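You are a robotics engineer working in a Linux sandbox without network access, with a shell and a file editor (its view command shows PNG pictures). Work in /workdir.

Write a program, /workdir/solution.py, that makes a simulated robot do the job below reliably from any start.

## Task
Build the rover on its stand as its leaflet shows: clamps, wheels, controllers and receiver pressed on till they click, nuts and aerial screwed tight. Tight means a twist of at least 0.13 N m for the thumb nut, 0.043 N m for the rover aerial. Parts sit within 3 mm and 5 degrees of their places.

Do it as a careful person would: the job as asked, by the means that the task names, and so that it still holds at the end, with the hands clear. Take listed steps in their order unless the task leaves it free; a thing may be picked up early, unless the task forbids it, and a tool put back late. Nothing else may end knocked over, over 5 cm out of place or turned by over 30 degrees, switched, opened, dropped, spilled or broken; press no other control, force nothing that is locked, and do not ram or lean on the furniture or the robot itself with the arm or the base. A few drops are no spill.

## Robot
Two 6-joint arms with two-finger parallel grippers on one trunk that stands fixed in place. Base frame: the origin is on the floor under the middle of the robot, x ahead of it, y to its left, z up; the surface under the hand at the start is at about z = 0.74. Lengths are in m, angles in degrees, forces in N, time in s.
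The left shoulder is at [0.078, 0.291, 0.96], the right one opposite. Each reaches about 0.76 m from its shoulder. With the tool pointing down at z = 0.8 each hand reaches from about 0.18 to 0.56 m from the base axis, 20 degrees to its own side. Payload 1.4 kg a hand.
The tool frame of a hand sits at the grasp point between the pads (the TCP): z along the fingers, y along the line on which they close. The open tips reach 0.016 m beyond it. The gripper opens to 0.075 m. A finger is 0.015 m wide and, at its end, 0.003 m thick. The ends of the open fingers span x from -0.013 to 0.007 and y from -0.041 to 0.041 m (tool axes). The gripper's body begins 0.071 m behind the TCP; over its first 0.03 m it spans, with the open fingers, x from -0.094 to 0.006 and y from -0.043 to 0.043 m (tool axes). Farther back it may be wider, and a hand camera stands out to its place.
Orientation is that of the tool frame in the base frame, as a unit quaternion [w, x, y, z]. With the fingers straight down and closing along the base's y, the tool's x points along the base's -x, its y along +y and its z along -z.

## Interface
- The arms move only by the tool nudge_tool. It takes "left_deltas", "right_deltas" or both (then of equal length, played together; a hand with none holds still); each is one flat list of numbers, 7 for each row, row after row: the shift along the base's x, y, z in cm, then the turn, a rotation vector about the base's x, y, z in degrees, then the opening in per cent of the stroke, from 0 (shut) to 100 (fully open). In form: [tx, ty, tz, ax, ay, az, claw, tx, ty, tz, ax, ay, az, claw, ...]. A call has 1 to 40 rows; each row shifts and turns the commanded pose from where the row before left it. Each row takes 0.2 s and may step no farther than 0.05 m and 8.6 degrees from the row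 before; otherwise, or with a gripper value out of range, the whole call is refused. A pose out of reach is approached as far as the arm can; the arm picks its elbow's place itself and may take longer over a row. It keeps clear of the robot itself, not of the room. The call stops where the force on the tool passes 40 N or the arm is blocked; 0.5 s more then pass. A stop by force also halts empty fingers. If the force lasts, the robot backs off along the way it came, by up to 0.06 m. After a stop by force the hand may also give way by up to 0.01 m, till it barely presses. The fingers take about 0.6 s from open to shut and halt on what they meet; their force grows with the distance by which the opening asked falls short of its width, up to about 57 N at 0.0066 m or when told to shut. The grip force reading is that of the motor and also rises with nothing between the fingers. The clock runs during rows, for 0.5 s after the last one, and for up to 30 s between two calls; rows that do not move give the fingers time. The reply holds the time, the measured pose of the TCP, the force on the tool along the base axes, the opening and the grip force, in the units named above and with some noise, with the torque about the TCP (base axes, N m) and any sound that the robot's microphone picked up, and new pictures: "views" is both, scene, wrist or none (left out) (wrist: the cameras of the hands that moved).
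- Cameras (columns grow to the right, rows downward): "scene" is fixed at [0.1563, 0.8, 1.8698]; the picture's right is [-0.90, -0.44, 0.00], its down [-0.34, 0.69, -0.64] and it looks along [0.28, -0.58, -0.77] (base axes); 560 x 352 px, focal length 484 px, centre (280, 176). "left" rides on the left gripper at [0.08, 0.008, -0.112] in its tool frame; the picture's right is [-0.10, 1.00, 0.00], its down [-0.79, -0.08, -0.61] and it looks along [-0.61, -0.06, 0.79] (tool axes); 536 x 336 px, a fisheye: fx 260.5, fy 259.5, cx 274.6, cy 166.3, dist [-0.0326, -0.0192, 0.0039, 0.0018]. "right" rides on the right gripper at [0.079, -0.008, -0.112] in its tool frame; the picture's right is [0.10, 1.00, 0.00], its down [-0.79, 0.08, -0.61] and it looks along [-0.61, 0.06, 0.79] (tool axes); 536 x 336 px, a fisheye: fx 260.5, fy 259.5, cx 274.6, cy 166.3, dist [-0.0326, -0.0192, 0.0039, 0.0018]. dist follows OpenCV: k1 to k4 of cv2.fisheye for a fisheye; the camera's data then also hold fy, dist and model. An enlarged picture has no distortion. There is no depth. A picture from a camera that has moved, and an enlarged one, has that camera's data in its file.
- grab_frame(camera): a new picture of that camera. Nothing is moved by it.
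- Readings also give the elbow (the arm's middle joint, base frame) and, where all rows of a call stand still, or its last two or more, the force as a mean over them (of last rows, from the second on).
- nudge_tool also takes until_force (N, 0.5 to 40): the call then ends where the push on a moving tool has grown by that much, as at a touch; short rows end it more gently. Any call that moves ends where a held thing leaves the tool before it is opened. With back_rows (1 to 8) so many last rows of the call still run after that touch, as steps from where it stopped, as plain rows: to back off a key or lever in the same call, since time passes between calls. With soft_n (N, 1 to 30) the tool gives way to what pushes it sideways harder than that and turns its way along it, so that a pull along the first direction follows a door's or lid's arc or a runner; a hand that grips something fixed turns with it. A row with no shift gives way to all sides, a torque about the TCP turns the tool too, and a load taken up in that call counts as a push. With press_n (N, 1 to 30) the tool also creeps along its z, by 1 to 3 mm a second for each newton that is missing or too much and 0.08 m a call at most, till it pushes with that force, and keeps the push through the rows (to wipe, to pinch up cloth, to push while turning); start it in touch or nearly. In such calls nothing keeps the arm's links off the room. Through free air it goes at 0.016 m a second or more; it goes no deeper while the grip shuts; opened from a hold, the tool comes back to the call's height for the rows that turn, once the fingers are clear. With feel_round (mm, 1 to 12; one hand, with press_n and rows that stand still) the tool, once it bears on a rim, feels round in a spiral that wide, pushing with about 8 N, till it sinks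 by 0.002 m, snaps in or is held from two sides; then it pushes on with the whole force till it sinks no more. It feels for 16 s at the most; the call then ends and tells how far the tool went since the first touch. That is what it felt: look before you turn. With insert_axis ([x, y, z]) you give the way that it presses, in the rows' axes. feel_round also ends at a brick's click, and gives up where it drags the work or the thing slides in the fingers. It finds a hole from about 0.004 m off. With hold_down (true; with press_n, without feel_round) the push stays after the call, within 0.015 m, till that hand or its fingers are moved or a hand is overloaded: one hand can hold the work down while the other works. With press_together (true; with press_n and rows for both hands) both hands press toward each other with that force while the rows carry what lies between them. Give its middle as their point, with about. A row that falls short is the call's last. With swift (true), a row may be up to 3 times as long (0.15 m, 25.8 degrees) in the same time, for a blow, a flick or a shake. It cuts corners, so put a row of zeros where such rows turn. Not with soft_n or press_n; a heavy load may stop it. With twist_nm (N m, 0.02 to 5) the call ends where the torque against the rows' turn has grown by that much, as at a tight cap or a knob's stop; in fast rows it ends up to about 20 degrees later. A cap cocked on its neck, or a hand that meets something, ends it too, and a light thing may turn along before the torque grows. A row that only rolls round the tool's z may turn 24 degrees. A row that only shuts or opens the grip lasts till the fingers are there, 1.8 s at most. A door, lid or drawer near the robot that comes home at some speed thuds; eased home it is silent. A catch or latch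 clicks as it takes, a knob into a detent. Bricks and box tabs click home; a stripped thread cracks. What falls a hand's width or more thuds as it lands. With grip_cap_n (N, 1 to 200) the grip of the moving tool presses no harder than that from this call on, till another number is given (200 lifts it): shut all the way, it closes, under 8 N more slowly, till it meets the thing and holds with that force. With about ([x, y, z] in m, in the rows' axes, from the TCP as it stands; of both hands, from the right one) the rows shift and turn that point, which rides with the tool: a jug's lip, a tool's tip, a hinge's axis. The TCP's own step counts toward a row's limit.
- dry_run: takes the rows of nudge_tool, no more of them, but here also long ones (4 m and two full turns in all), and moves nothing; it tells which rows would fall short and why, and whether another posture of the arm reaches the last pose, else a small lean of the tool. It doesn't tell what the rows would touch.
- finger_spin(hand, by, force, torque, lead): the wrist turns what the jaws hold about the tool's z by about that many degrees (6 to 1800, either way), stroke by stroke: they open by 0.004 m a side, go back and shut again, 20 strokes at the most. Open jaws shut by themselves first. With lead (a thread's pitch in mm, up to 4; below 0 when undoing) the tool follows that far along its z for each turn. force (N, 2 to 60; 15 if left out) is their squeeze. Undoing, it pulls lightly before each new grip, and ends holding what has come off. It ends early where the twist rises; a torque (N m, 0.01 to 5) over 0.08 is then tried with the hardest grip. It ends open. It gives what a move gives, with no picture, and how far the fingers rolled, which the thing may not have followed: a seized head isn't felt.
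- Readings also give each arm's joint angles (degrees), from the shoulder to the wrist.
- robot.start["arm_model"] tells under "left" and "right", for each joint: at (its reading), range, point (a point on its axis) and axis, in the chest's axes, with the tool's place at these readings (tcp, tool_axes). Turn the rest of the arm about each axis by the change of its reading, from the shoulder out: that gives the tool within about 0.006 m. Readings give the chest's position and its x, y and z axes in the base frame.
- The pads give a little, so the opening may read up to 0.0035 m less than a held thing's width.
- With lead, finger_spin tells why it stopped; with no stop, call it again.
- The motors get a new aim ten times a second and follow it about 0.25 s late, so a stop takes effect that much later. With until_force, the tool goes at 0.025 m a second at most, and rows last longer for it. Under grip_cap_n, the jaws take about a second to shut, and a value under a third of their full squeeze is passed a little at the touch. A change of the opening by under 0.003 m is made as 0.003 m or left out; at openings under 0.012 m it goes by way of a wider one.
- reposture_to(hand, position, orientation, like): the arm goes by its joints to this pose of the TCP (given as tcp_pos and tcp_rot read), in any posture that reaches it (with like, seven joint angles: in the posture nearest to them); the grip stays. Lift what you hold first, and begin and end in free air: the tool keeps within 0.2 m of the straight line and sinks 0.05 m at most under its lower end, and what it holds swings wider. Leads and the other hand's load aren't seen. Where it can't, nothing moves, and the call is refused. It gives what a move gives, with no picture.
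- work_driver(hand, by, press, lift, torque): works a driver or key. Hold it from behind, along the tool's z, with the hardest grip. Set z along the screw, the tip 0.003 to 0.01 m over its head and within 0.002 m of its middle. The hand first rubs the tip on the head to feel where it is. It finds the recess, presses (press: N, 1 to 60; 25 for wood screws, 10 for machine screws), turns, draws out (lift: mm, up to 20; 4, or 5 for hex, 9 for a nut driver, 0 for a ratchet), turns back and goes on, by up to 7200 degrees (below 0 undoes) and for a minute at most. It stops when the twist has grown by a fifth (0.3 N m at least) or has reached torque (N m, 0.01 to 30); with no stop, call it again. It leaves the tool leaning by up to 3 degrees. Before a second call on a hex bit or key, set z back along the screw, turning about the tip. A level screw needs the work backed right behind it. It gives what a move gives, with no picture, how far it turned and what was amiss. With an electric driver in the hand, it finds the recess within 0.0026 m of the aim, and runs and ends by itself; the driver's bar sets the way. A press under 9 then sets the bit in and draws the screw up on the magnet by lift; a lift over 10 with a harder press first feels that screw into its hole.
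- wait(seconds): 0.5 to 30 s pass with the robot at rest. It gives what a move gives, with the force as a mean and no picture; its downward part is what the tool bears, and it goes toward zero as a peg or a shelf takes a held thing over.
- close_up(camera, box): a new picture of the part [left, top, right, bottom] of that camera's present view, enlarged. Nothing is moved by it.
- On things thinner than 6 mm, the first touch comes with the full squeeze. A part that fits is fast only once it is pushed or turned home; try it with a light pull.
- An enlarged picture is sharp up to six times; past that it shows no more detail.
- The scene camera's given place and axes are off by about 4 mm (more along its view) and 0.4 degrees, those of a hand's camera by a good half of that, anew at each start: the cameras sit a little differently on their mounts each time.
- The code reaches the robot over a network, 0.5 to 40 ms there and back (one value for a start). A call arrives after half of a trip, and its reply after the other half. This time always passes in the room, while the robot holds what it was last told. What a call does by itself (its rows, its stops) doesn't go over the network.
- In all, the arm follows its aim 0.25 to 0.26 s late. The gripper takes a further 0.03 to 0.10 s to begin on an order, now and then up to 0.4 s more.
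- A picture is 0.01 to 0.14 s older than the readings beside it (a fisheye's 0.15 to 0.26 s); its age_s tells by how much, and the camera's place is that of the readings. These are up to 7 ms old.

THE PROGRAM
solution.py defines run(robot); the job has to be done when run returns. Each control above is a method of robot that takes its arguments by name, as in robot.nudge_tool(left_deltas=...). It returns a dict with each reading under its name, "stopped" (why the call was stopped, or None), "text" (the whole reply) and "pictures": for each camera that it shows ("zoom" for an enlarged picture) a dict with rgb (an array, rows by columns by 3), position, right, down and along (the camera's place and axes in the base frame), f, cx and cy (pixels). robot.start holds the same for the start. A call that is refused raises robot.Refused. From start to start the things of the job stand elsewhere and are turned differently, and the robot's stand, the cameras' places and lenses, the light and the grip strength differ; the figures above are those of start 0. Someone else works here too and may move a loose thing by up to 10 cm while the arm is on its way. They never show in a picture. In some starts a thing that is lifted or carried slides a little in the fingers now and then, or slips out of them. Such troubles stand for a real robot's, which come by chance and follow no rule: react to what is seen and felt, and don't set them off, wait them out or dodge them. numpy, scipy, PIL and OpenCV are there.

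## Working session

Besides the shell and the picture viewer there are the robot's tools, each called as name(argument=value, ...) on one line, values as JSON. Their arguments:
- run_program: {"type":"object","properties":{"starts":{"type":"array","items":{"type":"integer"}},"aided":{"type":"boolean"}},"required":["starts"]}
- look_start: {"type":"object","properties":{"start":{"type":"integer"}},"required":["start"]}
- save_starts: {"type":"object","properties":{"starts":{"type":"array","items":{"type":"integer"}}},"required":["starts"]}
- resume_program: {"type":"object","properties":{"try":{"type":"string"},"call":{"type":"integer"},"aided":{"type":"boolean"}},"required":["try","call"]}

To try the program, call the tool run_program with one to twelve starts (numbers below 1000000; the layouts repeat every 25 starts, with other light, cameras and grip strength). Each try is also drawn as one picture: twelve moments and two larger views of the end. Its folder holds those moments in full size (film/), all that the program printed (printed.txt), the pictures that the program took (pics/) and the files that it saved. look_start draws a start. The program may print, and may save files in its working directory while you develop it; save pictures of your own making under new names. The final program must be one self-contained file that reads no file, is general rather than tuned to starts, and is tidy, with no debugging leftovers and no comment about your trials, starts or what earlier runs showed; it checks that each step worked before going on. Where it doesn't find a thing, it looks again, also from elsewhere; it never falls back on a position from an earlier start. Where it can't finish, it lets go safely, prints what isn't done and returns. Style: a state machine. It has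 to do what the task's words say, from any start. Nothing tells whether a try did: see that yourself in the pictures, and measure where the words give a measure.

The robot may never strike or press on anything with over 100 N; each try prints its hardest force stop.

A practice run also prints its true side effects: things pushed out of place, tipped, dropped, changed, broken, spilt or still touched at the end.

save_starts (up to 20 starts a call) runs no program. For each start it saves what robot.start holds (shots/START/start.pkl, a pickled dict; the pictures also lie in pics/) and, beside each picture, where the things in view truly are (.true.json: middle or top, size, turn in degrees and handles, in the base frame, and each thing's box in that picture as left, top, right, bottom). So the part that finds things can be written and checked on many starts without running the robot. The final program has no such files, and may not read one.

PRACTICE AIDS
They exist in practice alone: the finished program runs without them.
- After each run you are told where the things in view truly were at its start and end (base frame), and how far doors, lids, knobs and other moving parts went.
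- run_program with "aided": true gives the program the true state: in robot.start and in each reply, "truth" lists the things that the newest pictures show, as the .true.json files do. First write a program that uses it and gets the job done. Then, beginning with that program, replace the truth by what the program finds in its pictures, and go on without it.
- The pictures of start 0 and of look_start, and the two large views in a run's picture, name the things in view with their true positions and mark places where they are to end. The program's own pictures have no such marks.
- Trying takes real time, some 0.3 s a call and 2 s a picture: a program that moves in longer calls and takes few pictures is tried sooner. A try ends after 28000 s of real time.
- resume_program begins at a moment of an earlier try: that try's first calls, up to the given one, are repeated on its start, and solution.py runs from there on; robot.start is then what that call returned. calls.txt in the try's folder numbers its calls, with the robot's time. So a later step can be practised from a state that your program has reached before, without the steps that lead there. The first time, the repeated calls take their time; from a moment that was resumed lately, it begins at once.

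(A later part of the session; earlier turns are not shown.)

View /tmp/a.png

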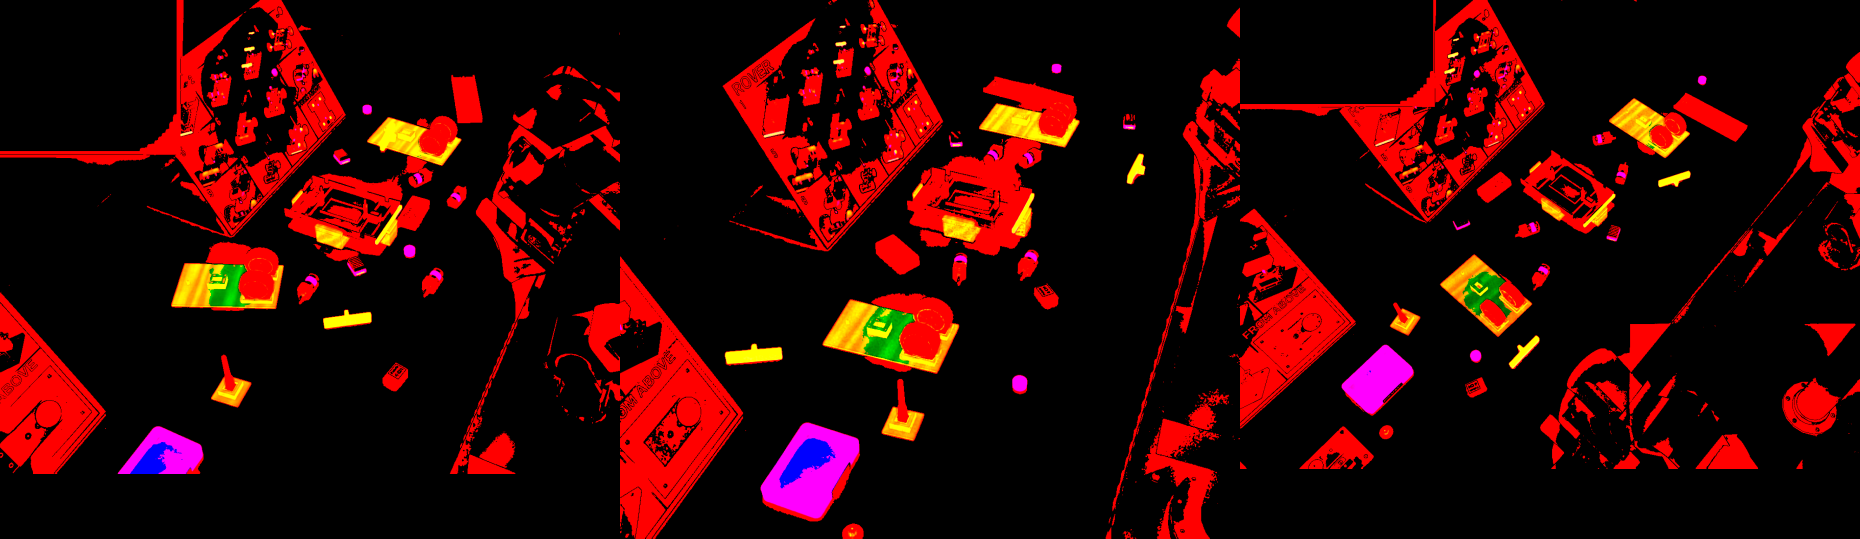

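```bash
cd /workdir && ls && wc -l src/*.py dev/*.py
```

```text
dev
pics
runs
shots
solution.py
src
start0
   149 src/a_geometry.py
   126 src/b_models.py
   266 src/c_vision.py
   204 src/d_arms.py
   161 src/e_world.py
   158 src/f_plan.py
   171 src/g_job.py
    15 dev/cal1.py
    32 dev/cal2.py
    22 dev/cal3.py
    12 dev/cal4.py
    28 dev/cal5.py
    20 dev/cal6.py
    19 dev/cal7.py
    11 dev/d2.py
    16 dev/det.py
    22 dev/dv.py
    55 dev/ex.py
     9 dev/fr.py
    41 dev/harness.py
    39 dev/kin.py
     4 dev/m.py
    26 dev/m_ch.py
    72 dev/meas.py
    34 dev/plan.py
    17 dev/sheet.py
     8 dev/stiff.py
   121 dev/vis.py
    16 dev/why.py
    19 dev/why2.py
  1893 total
```

```bash
cd /workdir && cat src/a_geometry.py src/b_models.py
```

```text
"""Builds the rover on its stand, step by step as its leaflet shows.

The arms read their own pose some degrees off, so everything is guided by sight: solid models of the parts
are fitted to the edges in enlarged pictures, and each sight of the chassis improves the arms' calibration.
Poses are 4 x 4 matrices in metres; angles are in degrees; the models are written in millimetres.
"""
import functools
import itertools
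from types import SimpleNamespace

import cv2
import numpy as np
from scipy.spatial import cKDTree
from scipy.spatial.transform import Rotation

MM = 0.001
UP = np.array([0.0, 0.0, 1.0])
TABLE = 0.74
STAND = 0.0325
SIDE = {'left': 1, 'right': -1}


# ---------------------------------------------------------------- poses

def rx(a):
    c, s = np.cos(np.radians(a)), np.sin(np.radians(a))
    return np.array([[1, 0, 0], [0, c, -s], [0, s, c]])


def ry(a):
    c, s = np.cos(np.radians(a)), np.sin(np.radians(a))
    return np.array([[c, 0, s], [0, 1, 0], [-s, 0, c]])


def rz(a):
    c, s = np.cos(np.radians(a)), np.sin(np.radians(a))
    return np.array([[c, -s, 0], [s, c, 0], [0, 0, 1]])


def pose(R=None, p=(0, 0, 0)):
    M = np.eye(4)
    M[:3, 3] = p
    if R is not None:
        M[:3, :3] = R
    return M


def shift(x=0.0, y=0.0, z=0.0):
    """A pure shift, given in millimetres."""
    return pose(None, np.array([x, y, z]) * MM)


def inv(M):
    return pose(M[:3, :3].T, -M[:3, :3].T @ M[:3, 3])


def move(M, points):
    return points @ M[:3, :3].T + M[:3, 3]


def turn_vector(R):
    return np.degrees(Rotation.from_matrix(R).as_rotvec())


def turn_matrix(v):
    return cv2.Rodrigues(np.radians(np.asarray(v, float)))[0]


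def small_pose(x):
    """The pose of six numbers: a turn in degrees and a shift in millimetres."""
    return pose(turn_matrix(x[:3]), np.asarray(x[3:]) * MM)


def six_numbers(M):
    return np.r_[turn_vector(M[:3, :3]), M[:3, 3] / MM]


def carry_over(M):
    """Takes the six numbers of a small motion from the frame M to the frame that M is given in."""
    R = M[:3, :3]
    return np.block([[R, np.zeros((3, 3))], [np.cross(M[:3, 3] / MM, R.T).T * np.pi / 180, R]])


def doubt(sigmas, frame=np.eye(4)):
    """The covariance of six independent errors that are given in the axes of frame."""
    A = carry_over(frame) * np.asarray(sigmas, float)
    return A @ A.T


def heading(v):
    return np.degrees(np.arctan2(v[1], v[0]))


def wrap(a):
    return (a + 180) % 360 - 180


def tool_axes(yaw, lean, side=0.0):
    """Fingers down and camera behind, leaned outward about the closing line, then sideways, then turned."""
    return rz(yaw) @ ry(-lean) @ rx(side) @ np.diag([-1.0, 1.0, -1.0])


# ---------------------------------------------------------------- the arm's kinematics

UPPER, FORE, ELBOW_STEP, WRIST, HAND, CRANK = 0.264, 0.245, 0.06, 0.074, 0.1657, 0.044
LOW = np.array([-75.0, -88, 22, -88, 2, -118])
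HIGH = np.array([75.0, 118, 150, 88, 178, 118])


def shoulder(hand):
    return np.array([0.06, 0.3 * SIDE[hand], 0.96])


def links(hand, q):
    """The frames after each joint, and last the TCP."""
    s = SIDE[hand]
    steps = [pose(rz(-s * q[0]), shoulder(hand)), pose(ry(q[1]), (0.02, 0, 0)), pose(ry(q[2]), (0, 0, UPPER)),
             pose(ry(q[3]), (-ELBOW_STEP, 0, FORE)), pose(rx(-s * (q[4] - 90)), (0, 0, WRIST)), pose(rz(-s * q[5])),
             pose(None, (CRANK, 0, HAND))]
    return list(itertools.accumulate(steps, np.matmul))


def forward(hand, q):
    return links(hand, q)[-1]


def inverse(hand, M):
    """The joint angles for a TCP pose, or for a stack of them. Out of reach, the elbow comes out straight."""
    s, x, z = SIDE[hand], M[..., :3, 0].T, M[..., :3, 2].T
    w = (M[..., :3, 3] - shoulder(hand)).T - HAND * z - CRANK * x
    yaw = np.arctan2(w[1], w[0])
    (x_out, x_side), (z_out, z_side) = ((np.cos(yaw) * v[0] + np.sin(yaw) * v[1],
                                         np.cos(yaw) * v[1] - np.sin(yaw) * v[0]) for v in (x, z))
    pitch, swing = np.arctan2(z_out, z[2]) % (2 * np.pi), np.arcsin(np.clip(z_side, -1, 1))
    roll = np.arctan2(np.cos(swing) * x_side - np.sin(swing) * (np.sin(pitch) * x_out + np.cos(pitch) * x[2]),
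                      np.cos(pitch) * x_out - np.sin(pitch) * x[2])
    out, up = np.hypot(w[0], w[1]) - 0.02 - WRIST * np.sin(pitch), w[2] - WRIST * np.cos(pitch)
    fore = np.hypot(FORE, ELBOW_STEP)
    bend = np.arccos(np.clip((out ** 2 + up ** 2 - UPPER ** 2 - fore ** 2) / (2 * UPPER * fore), -1, 1))
    lift = np.arctan2(out, up) - np.arctan2(fore * np.sin(bend), UPPER + fore * np.cos(bend))
    elbow = bend + np.arctan2(ELBOW_STEP, FORE)
    return np.degrees([-s * yaw, lift, elbow, pitch - lift - elbow, np.pi / 2 + s * swing, -s * roll]).T


def joint_motions(hand, q, frame):
    """For each joint (a column), the six numbers of the motion that one degree gives, in the axes of frame."""
    s, back = -SIDE[hand], inv(frame)
    return np.array([sign * carry_over(back @ link)[:, axis]
                     for link, axis, sign in zip(links(hand, q), (2, 1, 1, 1, 0, 2), (s, 1, 1, 1, s, s))]).T
from a_geometry import *  #dev


# ---------------------------------------------------------------- solid models

class Solid:
    """A convex body between two matching polygons. An unseen one only hides and blocks."""

    def __init__(self, lower, upper, paint, seen=True):
        lower, upper = np.array(lower, float) * MM, np.array(upper, float) * MM
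        n = len(lower)
        i = np.arange(n)
        j = (i + 1) % n
        self.corners = np.vstack([lower, upper])
        self.centre = self.corners.mean(0)
        self.radius = np.linalg.norm(self.corners - self.centre, axis=1).max()
        caps = [np.cross(p - p.mean(0), p[j] - p.mean(0)).sum(0) for p in (lower, upper)]
        normals = np.vstack([caps, np.cross(upper[j] - lower, upper - lower[j])])
        normals /= np.linalg.norm(normals, axis=1)[:, None]
        anchors = np.vstack([lower[0], upper[0], lower])
        self.normals = normals * np.sign(((anchors - self.centre) * normals).sum(1))[:, None]
        self.offsets = (anchors * self.normals).sum(1)
        self.edges = np.vstack([np.c_[i, j, 0 * i, 2 + i], np.c_[n + i, n + j, 0 * i + 1, 2 + i],
                                np.c_[j, n + j, 2 + i, 2 + j]])
        self.sharp = (normals[self.edges[:, 2]] * normals[self.edges[:, 3]]).sum(1) ** 2 < 0.72
        self.paint, self.seen = paint, seen

    def moved(self, M):
        return Solid(*np.split(move(M, self.corners) / MM, 2), self.paint, self.seen)


def span(half, at=0.0):
    return at - half, at + half


def taper(lower, upper, zs, paint, seen=True):
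    """A body between two upright rectangles, each given as (xs, ys)."""
    rings = [[(xs[0], ys[0], z), (xs[1], ys[0], z), (xs[1], ys[1], z), (xs[0], ys[1], z)]
             for (xs, ys), z in zip((lower, upper), zs)]
    return Solid(*rings, paint, seen)


def box(xs, ys, zs, paint, seen=True):
    return taper((xs, ys), (xs, ys), zs, paint, seen)


def rod(radii, zs, paint, x=0.0, sides=24, seen=True):
    a = np.arange(sides) * 2 * np.pi / sides
    rings = [np.c_[x + r * np.cos(a), r * np.sin(a), 0 * a + z] for r, z in zip(np.broadcast_to(radii, 2), zs)]
    return Solid(*rings, paint, seen)


def fence(x, inner, outer, zs, paint, y=0.0):
    return ([box(span(outer[0], x), (y + s * inner[1], y + s * outer[1]), zs, paint) for s in (-1, 1)]
            + [box((x + s * inner[0], x + s * outer[0]), span(outer[1], y), zs, paint) for s in (-1, 1)])


AXLE, POST, POST_TOP, STUD_TOP, SOCKET_TOP = 62.1, 43.55, 33.2, 44.9, 20.35
DECK_FLOOR, MAST, MAST_FOOT, MAST_TOP = 3.0, 72.8, 8.2, 14.7


def chassis_model():
    solids = [box(span(91.8), span(52.07), (-2.6, 0), 'dark'), box((-92, -88.3), span(51.9), (0, 6.4), 'orange'),
              *fence(0, (35.5, 18), (37.7, 20.2), (0, 5.4), 'dark')]
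    for s in (-1, 1):
        wall = (s * 49.3, s * 52.07)
        solids += [box(span(AXLE - 4.6), wall, (0, 15.6), 'dark'),
                   *fence(s * AXLE, (7.46, 3.1), (10.04, 6.04), (0, SOCKET_TOP), 'dark'),
                   rod(4.55, (0, POST_TOP), 'brass', s * POST, 6),
                   rod(2.5, (POST_TOP, STUD_TOP - 1.5), 'steel', s * POST),
                   rod((2.5, 1.5), (STUD_TOP - 1.5, STUD_TOP), 'steel', s * POST),
                   box(span(25.9), (s * 52.7, s * 59.9), (-32.5, 4.7), 'wood'),
                   box((s * 92.2, s * 98.4), span(16.9), (-32.5, 4.7), 'wood')]
        for e in (-1, 1):
            solids += [box((e * (AXLE + 4.6), e * 88), wall, (0, 15.6), 'dark'),
                       box(span(4.6, e * AXLE), wall, (0, 5), 'dark')]
            solids += [box((e * AXLE + k * 10.43, e * AXLE + k * 13), (s * 6.5, s * 49.3), (0, 7), 'dark')
                       for k in (-1, 1)]
    return solids


MODELS = {
    'chassis': chassis_model(),
    'motor': [rod((9, 10), (-28.5, -27.5), 'black'), rod(10, (-27.5, -24.7), 'black'), rod(10, (-24.7, -19.6), 'steel'),
              rod(10, (-19.6, -9.7), 'red'), rod(10, (-9.7, -3.6), 'steel'),
              box(span(9.85), span(9.85), (-3.6, 12.6), 'brass'), rod(3.5, (12.6, 18), 'brass'),
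              rod(2.5, (18, 27), 'steel'), rod((2.5, 1.5), (27, 28.5), 'steel')],
    'clamp': [box(span(37.9), span(7.85), (0, 8.4), 'orange'), box(span(3), span(7.2), (-11, 0), 'orange'),
              taper((span(1.9), span(6)), (span(3), span(7.2)), (-12, -11), 'orange')],
    'wheel': [rod(27.2, span(10), 'black', sides=48), rod(19.4, span(10.05), 'yellow', sides=36)],
    'battery': [box(span(34.9), span(17.4), (0, 18.7), 'blue')],
    'deck': [box(span(88), span(26.05), (0, DECK_FLOOR), 'blue'),
             *[box(span(88), (s * 23.8, s * 26.05), (DECK_FLOOR, 9.45), 'blue') for s in (-1, 1)],
             *fence(15.7, (10.9, 15.9), (13.1, 18.05), (DECK_FLOOR, 7.4), 'blue'),
             *fence(-15.3, (10.9, 15.9), (13.1, 18.05), (DECK_FLOOR, 7.4), 'blue'),
             *fence(-71.4, (10.9, 17.4), (13.1, 19.55), (DECK_FLOOR, 7.4), 'blue'),
             *[rod(3, (0.01, DECK_FLOOR + 0.01), 'hole', s * POST) for s in (-1, 1)],
             rod(6.5, (DECK_FLOOR, MAST_FOOT), 'brass', MAST, 6), rod(2.5, (MAST_FOOT, MAST_TOP - 1.5), 'steel', MAST),
             rod((2.5, 1.5), (MAST_TOP - 1.5, MAST_TOP), 'steel', MAST)],
    'nut': [rod(9.8, (0.5, 12.5), 'red'), rod(2.85, (1, 12.52), 'hole')],
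    'controller': [box(span(15.45), span(10.7), (0, 7.1), 'red'), box(span(13.45), span(9.8), (7.1, 8.7), 'steel'),
                   *[box(span(0.47, 3.71 * k), span(9.8), (8.7, 16.4), 'steel') for k in np.arange(-3.5, 4)]],
    'receiver': [box(span(17), span(10.75), (0, 12.3), 'dark'), box((-15, 6), span(8.9), (12.3, 12.32), 'white')],
    'aerial': [rod(6.1, (0, 25), 'black'), rod((6.1, 4.3), (25, 30), 'black'), rod((4.3, 3.5), (30, 81), 'black'),
               rod((3.5, 2), (81, 83), 'black')],
    'holder': [box(span(20), span(20), (0, 2.7), 'wood'), *fence(0, (7.8, 7.8), (12.2, 12.2), (2.7, 13.9), 'wood')],
    'rack': [box((-33, 139), span(48), (0, 5), 'wood'), *fence(73, (8.3, 4.4), (15, 11), (5, 16.7), 'wood'),
             rod(2.2, (5, 14), 'wood', 122, 8),
             *[s for y in (-26, 26) for s in fence(0, (22, 11.5), (25.5, 15), (5, 10), 'wood', y)]],
}
CONTENTS = {'rack': [('wheel', pose(rx(-90), (0, y * MM, 32.3 * MM))) for y in (-26, 26)],
            'holder': [('aerial', shift(z=2.7))]}

FINGER = [((-5.6, 6), (0, 2.8), 16), ((-22, 6), (0, 6.4), -5.5), ((-40.5, 6), (0.85, 15.8), -30),
          ((-94, 6), (3, 27), -70)]
PALM = [box((-100, 6.5), span(45), (-102, -70), 'finger', False),
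        box((-100, -14), span(30), (-200, -102), 'finger', False),
        box((-14, 80), span(14), (-136, -124), 'finger', False),
        box(span(14, 84), span(22), (-132, -104), 'finger', False)]


@functools.lru_cache(64)
def fingers(width, paint='finger'):
    """The two fingers in the tool's frame, at an opening given in metres."""
    sides = [[((xs, [s * (y + width / MM / 2) for y in ys]), z) for xs, ys, z in FINGER] for s in (-1, 1)]
    return [taper(a[0], b[0], (a[1], b[1]), paint, b[1] > -40) for rings in sides for a, b in zip(rings, rings[1:])]
```

```bash
cd /workdir && cat src/c_vision.py
```

```text
from b_models import *  #dev


# ---------------------------------------------------------------- seeing

HUES = {'red': (0, 14, 0.45), 'orange': (25, 9, 0.5), 'wood': (32, 10, 0.25), 'brass': (48, 12, 0.3),
        'yellow': (48, 10, 0.5), 'blue': (216, 16, 0.3)}
PAINTS = list(HUES) + ['dark', 'black', 'white']
DIRECTIONS = 8


def ramp(x, low, high):
    return np.clip((x - low) / (high - low), 0, 1)


def camera_pose(picture):
    u, _, w = np.linalg.svd(np.array([picture['right'], picture['down'], picture['along']], float).T)
    return pose(u @ w, picture['position'])


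def table_colour(rgb):
    """The colour of the bare table: that of the bright and nearly grey part of a picture."""
    pixels = rgb[::4, ::4].reshape(-1, 3).astype(float) + 1
    greyish = pixels[pixels.min(1) > 0.62 * pixels.max(1)]
    pixels = greyish if len(greyish) > 50 else pixels
    level = pixels.sum(1)
    return np.median(pixels[level >= 0.7 * np.percentile(level, 85)], axis=0)


class View:
    """A picture without distortion, with the maps that models are matched against."""

    def __init__(self, rgb, f, centre, place, grey=None):
        self.rgb, self.f, self.centre, self.pose = np.asarray(rgb), f, np.array(centre, float), place
        self.size = np.array(self.rgb.shape[1::-1])
        self.smooth = cv2.GaussianBlur(self.rgb.astype(np.float32), (0, 0), 0.8)
        self.tone = np.sqrt(self.smooth + 4)
        self.grey = table_colour(self.rgb) if grey is None else grey
        self.layers = {}

    def pixel(self, points):
        return self.f * points[..., :2] / np.maximum(points[..., 2:], 1e-3) + self.centre

    def ray(self, uv):
        xy = (np.asarray(uv, float) - self.centre) / self.f
        return np.concatenate([xy, np.ones_like(xy[..., :1])], -1)

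    def inside(self, uv, margin=4):
        return (uv > margin).all(-1) & (uv < self.size - 1 - margin).all(-1)

    def crop(self, uv, half):
        low = np.maximum(uv - half, 0).astype(int)
        u, v = (slice(a, int(b + half) + 1) for a, b in zip(low, uv))
        return View(self.rgb[v, u], self.f, self.centre - low, self.pose, self.grey)

    def ground(self, uv, height):
        """Where the rays of pixels meet a level plane."""
        rays = self.ray(uv) @ self.pose[:3, :3].T
        return self.pose[:3, 3] + rays * (height - self.pose[2, 3]) / np.minimum(rays[..., 2:], -1e-3)

    def paints(self):
        """For each paint, how much each pixel looks like it (0 to 1)."""
        if 'paints' not in self.layers:
            hue, sat, val = cv2.split(cv2.cvtColor(self.smooth / self.grey.astype(np.float32), cv2.COLOR_RGB2HSV))
            maps = [ramp(np.abs(wrap(hue - h)), 1.6 * w, 0.8 * w) * ramp(sat, 0.6 * s, s) * ramp(val, 0.1, 0.2)
                    for h, w, s in HUES.values()]
            plain = ramp(sat, 0.55, 0.35)
            maps += [ramp(val, 0.8, 0.6) * plain, ramp(val, 0.7, 0.45) * plain, ramp(val, 0.8, 1) * ramp(sat, 0.3, 0.15)]
            self.layers['paints'] = np.array(maps, np.float32)
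        return self.layers['paints']

    def busy(self):
        """Where the picture is not the bare table."""
        if 'busy' not in self.layers:
            small = cv2.resize(self.rgb, None, fx=0.125, fy=0.125, interpolation=cv2.INTER_AREA)
            ground = cv2.resize(cv2.medianBlur(small, 21), tuple(self.size)).astype(np.float32) + 5
            ratio = (self.smooth + 5) / ground
            self.layers['busy'] = (ratio.max(2) > 1.2) | (ratio.min(2) < 0.66) | (np.ptp(ratio, axis=2) > 0.17)
        return self.layers['busy']

    def maps(self, cell):
        """Edge strength by direction, then the paints, all shrunk to cells of that many pixels."""
        if cell not in self.layers:
            def shrink(image):
                return cv2.resize(image, None, fx=1 / cell, fy=1 / cell, interpolation=cv2.INTER_AREA)
            tone = cv2.GaussianBlur(self.tone, (0, 0), 0.25 * cell + 0.3)
            gx, gy = cv2.Sobel(tone, -1, 1, 0) / 4, cv2.Sobel(tone, -1, 0, 1) / 4
            xx, xy, yy = (gx * gx).sum(2), (gx * gy).sum(2), (gy * gy).sum(2)
            angles = np.arange(DIRECTIONS) * np.pi / DIRECTIONS
            power = [xx * np.cos(a) ** 2 + yy * np.sin(a) ** 2 + xy * np.sin(2 * a) for a in angles]
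            edges = [(2 * p - xx - yy) / (xx + yy + 0.2) for p in power]
            edges = [cv2.GaussianBlur(shrink(np.maximum(e, -0.3).astype(np.float32)), (0, 0), 0.7) for e in edges]
            self.layers[cell] = np.array(edges + [shrink(p) for p in self.paints()])
        return self.layers[cell]


def view_of(picture):
    return View(picture['rgb'], picture['f'], (picture['cx'], picture['cy']), camera_pose(picture))


def cast(bodies, rays):
    """Depth, normal and paint where camera rays (z = 1) first meet bodies: (solids, pose in the camera)."""
    depth, normal, paint = np.full(len(rays), 9.0), np.zeros((len(rays), 3)), np.full(len(rays), '', 'U8')
    unit = rays / np.linalg.norm(rays, axis=1)[:, None]
    for solids, M in bodies:
        eye, local = inv(M)[:3, 3], rays @ M[:3, :3]
        for s in solids:
            c = move(M, s.centre)
            near = np.nonzero(c @ c - (unit @ c) ** 2 < s.radius ** 2)[0]
            if len(near):
                slope = local[near] @ s.normals.T
                t = (s.offsets - s.normals @ eye) / np.where(np.abs(slope) < 1e-12, 1e-12, slope)
                enter = np.where(slope < 0, t, -np.inf)
                face, first = enter.argmax(1), enter.max(1)
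                hit = (first < np.where(slope >= 0, t, np.inf).min(1)) & (first > 0) & (first < depth[near] - 1e-6)
                k = near[hit]
                depth[k], normal[k], paint[k] = first[hit], s.normals[face[hit]] @ M[:3, :3].T, s.paint
    return depth, normal, paint


def across(view, M, points, tangents):
    """The pixels of edge points and the unit normals of their edges in the picture."""
    uv = view.pixel(move(M, points))
    along = view.pixel(move(M, points + 1e-4 * tangents)) - uv
    return uv, along[:, ::-1] * (1, -1) / (np.linalg.norm(along, axis=1)[:, None] + 1e-12)


def outline(view, solids, M, others=(), count=500):
    """Points on the model's visible edges and the edges' directions, in the model's frame."""
    eye = inv(M)[:3, 3]
    ends = []
    for s in solids:
        if s.seen:
            front = s.normals @ eye > s.offsets
            one, two = front[s.edges[:, 2]], front[s.edges[:, 3]]
            ends.append(s.corners[s.edges[(one != two) | (one & s.sharp), :2]])
    A, B = np.vstack(ends).transpose(1, 0, 2)
    length = np.clip(np.linalg.norm(view.pixel(move(M, B)) - view.pixel(move(M, A)), axis=1), 1e-6, 1000)
    total = np.cumsum(length)
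    marks = np.arange(0.5, total[-1], max(3.0, total[-1] / (3 * count)))
    e = np.searchsorted(total, marks)
    points = B[e] + ((total[e] - marks) / length[e])[:, None] * (A - B)[e]
    tangents = (B - A)[e] / np.linalg.norm((B - A)[e], axis=1)[:, None]
    uv, normal = across(view, M, points, tangents)
    z = move(M, points)[:, 2]
    keep = view.inside(uv) & (z > 0.02)
    points, tangents, uv, normal, z = points[keep], tangents[keep], uv[keep], normal[keep], z[keep]
    hits = cast([(solids, M), *others], view.ray(np.vstack([uv, uv - normal, uv + normal])))
    depth, facing, paint = (a.reshape((3, len(points)) + a.shape[1:]) for a in hits)
    differ = ((np.abs(depth[1] - depth[2]) > 12 * z / view.f) | ((facing[1] * facing[2]).sum(1) < 0.85)
              | (paint[1] != paint[2]))
    keep = (depth[0] > z - 0.2 * MM) & differ & (paint[1:] != 'finger').all(0)
    return points[keep], tangents[keep]


def patches(view, solids, M, others=(), count=150):
    """Points spread over the model's visible painted faces (in its frame), and the number of their paint."""
    uv = view.pixel(move(M, np.vstack([s.corners for s in solids])))
    low, high = np.clip(uv.min(0), 0, view.size), np.clip(uv.max(0), 0, view.size)
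    step = max(np.sqrt(np.prod(high - low) / (2.5 * count)), 1.0)
    grid = np.stack(np.meshgrid(*[np.arange(a, b + 1, step) for a, b in zip(low, high)]), -1).reshape(-1, 2)
    rays = view.ray(grid)
    depth, _, paint = cast([(solids, M)], rays)
    keep = np.isin(paint, PAINTS) & (depth < cast(others, rays)[0])
    return move(inv(M), rays[keep] * depth[keep, None]), np.array([PAINTS.index(p) for p in paint[keep]], int)


def paint_match(view, solids, M, others=()):
    """How well the picture has the model's paints where the model is (0 to 1); small patches count extra."""
    points, paint = patches(view, solids, M, others, 400)
    if len(points) < 5:
        return 0.0
    u, v = np.clip(np.round(view.pixel(move(M, points))), 0, view.size - 1).astype(int).T
    return float(np.average(view.paints()[paint, v, u], weights=np.bincount(paint)[paint] ** -0.6))


def find_edges(view, uv, normal, reach):
    """The offset along each normal to the likeliest edge within reach (pixels), and that edge's strength."""
    steps = np.arange(-np.ceil(reach) - 2, np.ceil(reach) + 2.5)
    along = normal[:, ::-1] * (1, -1)
    grid = (uv[:, None, None] + normal[:, None, None] * steps[:, None, None]
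            + along[:, None, None] * np.arange(-3, 3.1, 1.5)[:, None])
    profile = cv2.remap(view.tone, grid.reshape(len(uv), -1, 2).astype(np.float32), None, cv2.INTER_LINEAR,
                        borderMode=cv2.BORDER_REPLICATE).reshape(grid.shape[:3] + (3,)).mean(2)
    g = np.linalg.norm(profile[:, 2:] - profile[:, :-2], axis=2)
    peak = (g[:, 1:-1] >= g[:, :-2]) & (g[:, 1:-1] >= g[:, 2:])
    k = (peak * np.minimum(g[:, 1:-1], 1.5) * np.exp(-(steps[2:-2] / reach) ** 2)).argmax(1)
    i = np.arange(len(uv))
    a, b, c = g[i, k], g[i, k + 1], g[i, k + 2]
    return steps[k + 2] + np.clip(0.5 * (a - c) / np.minimum(a - 2 * b + c, -1e-6), -1, 1), b * peak[i, k]


class Fit:
    """A model's pose in the camera, what the edges tell about it, and the share of them that was found."""

    def __init__(self, M, information=None, found=0.0, surprise=0.0):
        self.pose, self.information, self.found, self.surprise = M, information, found, surprise

    def merit(self):
        return self.found - 0.004 * self.surprise


def snap(view, solids, M, guess, covariance, others=(), reaches=(6, 5, 4, 3, 3, 2, 2)):
    """Pulls a model from the pose M onto the picture's edges, held by the guess and its covariance."""
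    prior = np.linalg.inv(covariance)
    for i, reach in enumerate(reaches):
        if i in (0, len(reaches) - 3):
            points, tangents = outline(view, solids, M, others)
            if len(points) < 12:
                return Fit(M)
        uv, normal = across(view, M, points, tangents)
        offset, strength = find_edges(view, uv, normal, reach)
        p = move(M, points)
        slope = np.c_[normal, -(normal * p[:, :2]).sum(1) / p[:, 2]] @ M[:3, :3] * (view.f / p[:, 2:])
        J = np.c_[np.cross(points, slope) * np.pi / 180, slope * MM]
        noise = np.hypot(0.4, 0.12 * MM * view.f / p[:, 2]) * np.sqrt(max(1.0, len(p) / 80))
        weight = np.minimum(strength / 0.6, 1) ** 2 / (1 + (2.5 * offset / reach) ** 2) ** 2 / noise ** 2
        information = J.T @ (J * weight[:, None])
        away = six_numbers(inv(guess) @ M)
        M = M @ small_pose(np.linalg.solve(information + prior, J.T @ (weight * offset) - prior @ away))
    close = np.abs(offset) < np.maximum(1.0, 0.25 * MM * view.f / p[:, 2])
    return Fit(M, information, float(np.mean(close & (strength > 0.25))), float(away @ prior @ away))


def slide(view, M, edges, faces, cell, reach):
    """The best shift (pixels) within reach of a model's edges and paints over the picture, and its score."""
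    maps = view.maps(cell)
    uv, normal = across(view, M, *edges)
    direction = np.round(np.arctan2(normal[:, 1], normal[:, 0]) / np.pi * DIRECTIONS).astype(int) % DIRECTIONS
    layer = np.r_[direction, DIRECTIONS + faces[1]]
    weight = np.r_[np.full(len(uv), 1 / max(len(uv), 1)), np.full(len(faces[1]), 0.4 / max(len(faces[1]), 1))]
    u, v = np.round((np.vstack([uv, view.pixel(move(M, faces[0]))]) + 0.5) / cell - 0.5).astype(int).T
    steps = np.arange(-int(reach / cell) - 1, int(reach / cell) + 2)
    rows = np.clip(v[:, None] + steps, 0, maps.shape[1] - 1)
    columns = np.clip(u[:, None] + steps, 0, maps.shape[2] - 1)
    score = np.tensordot(weight, maps[layer[:, None, None], rows[:, :, None], columns[:, None, :]], 1)
    score -= 0.04 * (steps[:, None] ** 2 + steps ** 2) / steps[-1] ** 2
    j, i = np.unravel_index(score.argmax(), score.shape)
    return np.array([steps[i], steps[j]]) * cell, score[j, i]


def locate(view, solids, guess, covariance, others=(), tries=60):
    """Finds a model near a guess of its pose in the camera: a wide search first, then the best finds are snapped."""
    edges = outline(view, solids, guess, others, 150)
    if len(edges[0]) < 12:
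        return Fit(guess)
    faces = patches(view, solids, guess, others, 80)
    middle = edges[0].mean(0)
    draws = np.random.default_rng(0).multivariate_normal(np.zeros(6), covariance, tries, method='eigh')
    poses = [guess] + [guess @ small_pose(x) for x in draws]
    home = view.pixel(move(guess, middle))
    reach = 2.6 * np.std([view.pixel(move(M, middle)) - home for M in poses], axis=0).max() + 4
    cell = int(np.clip(reach / 14, 2, 6))

    def centred(M, target):
        p = move(M, middle)
        return pose(None, view.ray(target) * p[2] - p) @ M

    finds = []
    for M in poses:
        step, score = slide(view, centred(M, home), edges, faces, cell, reach)
        finds.append((score, centred(M, home + step)))
    finds.sort(key=lambda f: -f[0])
    reaches = (3 * cell + 2, 2 * cell + 2, 2 * cell, 5, 4, 3, 3, 2, 2)
    best = max((snap(view, solids, M, guess, covariance, others, reaches) for _, M in finds[:5]), key=Fit.merit)
    return max([best, snap(view, solids, best.pose, guess, covariance, others)], key=Fit.merit)
```

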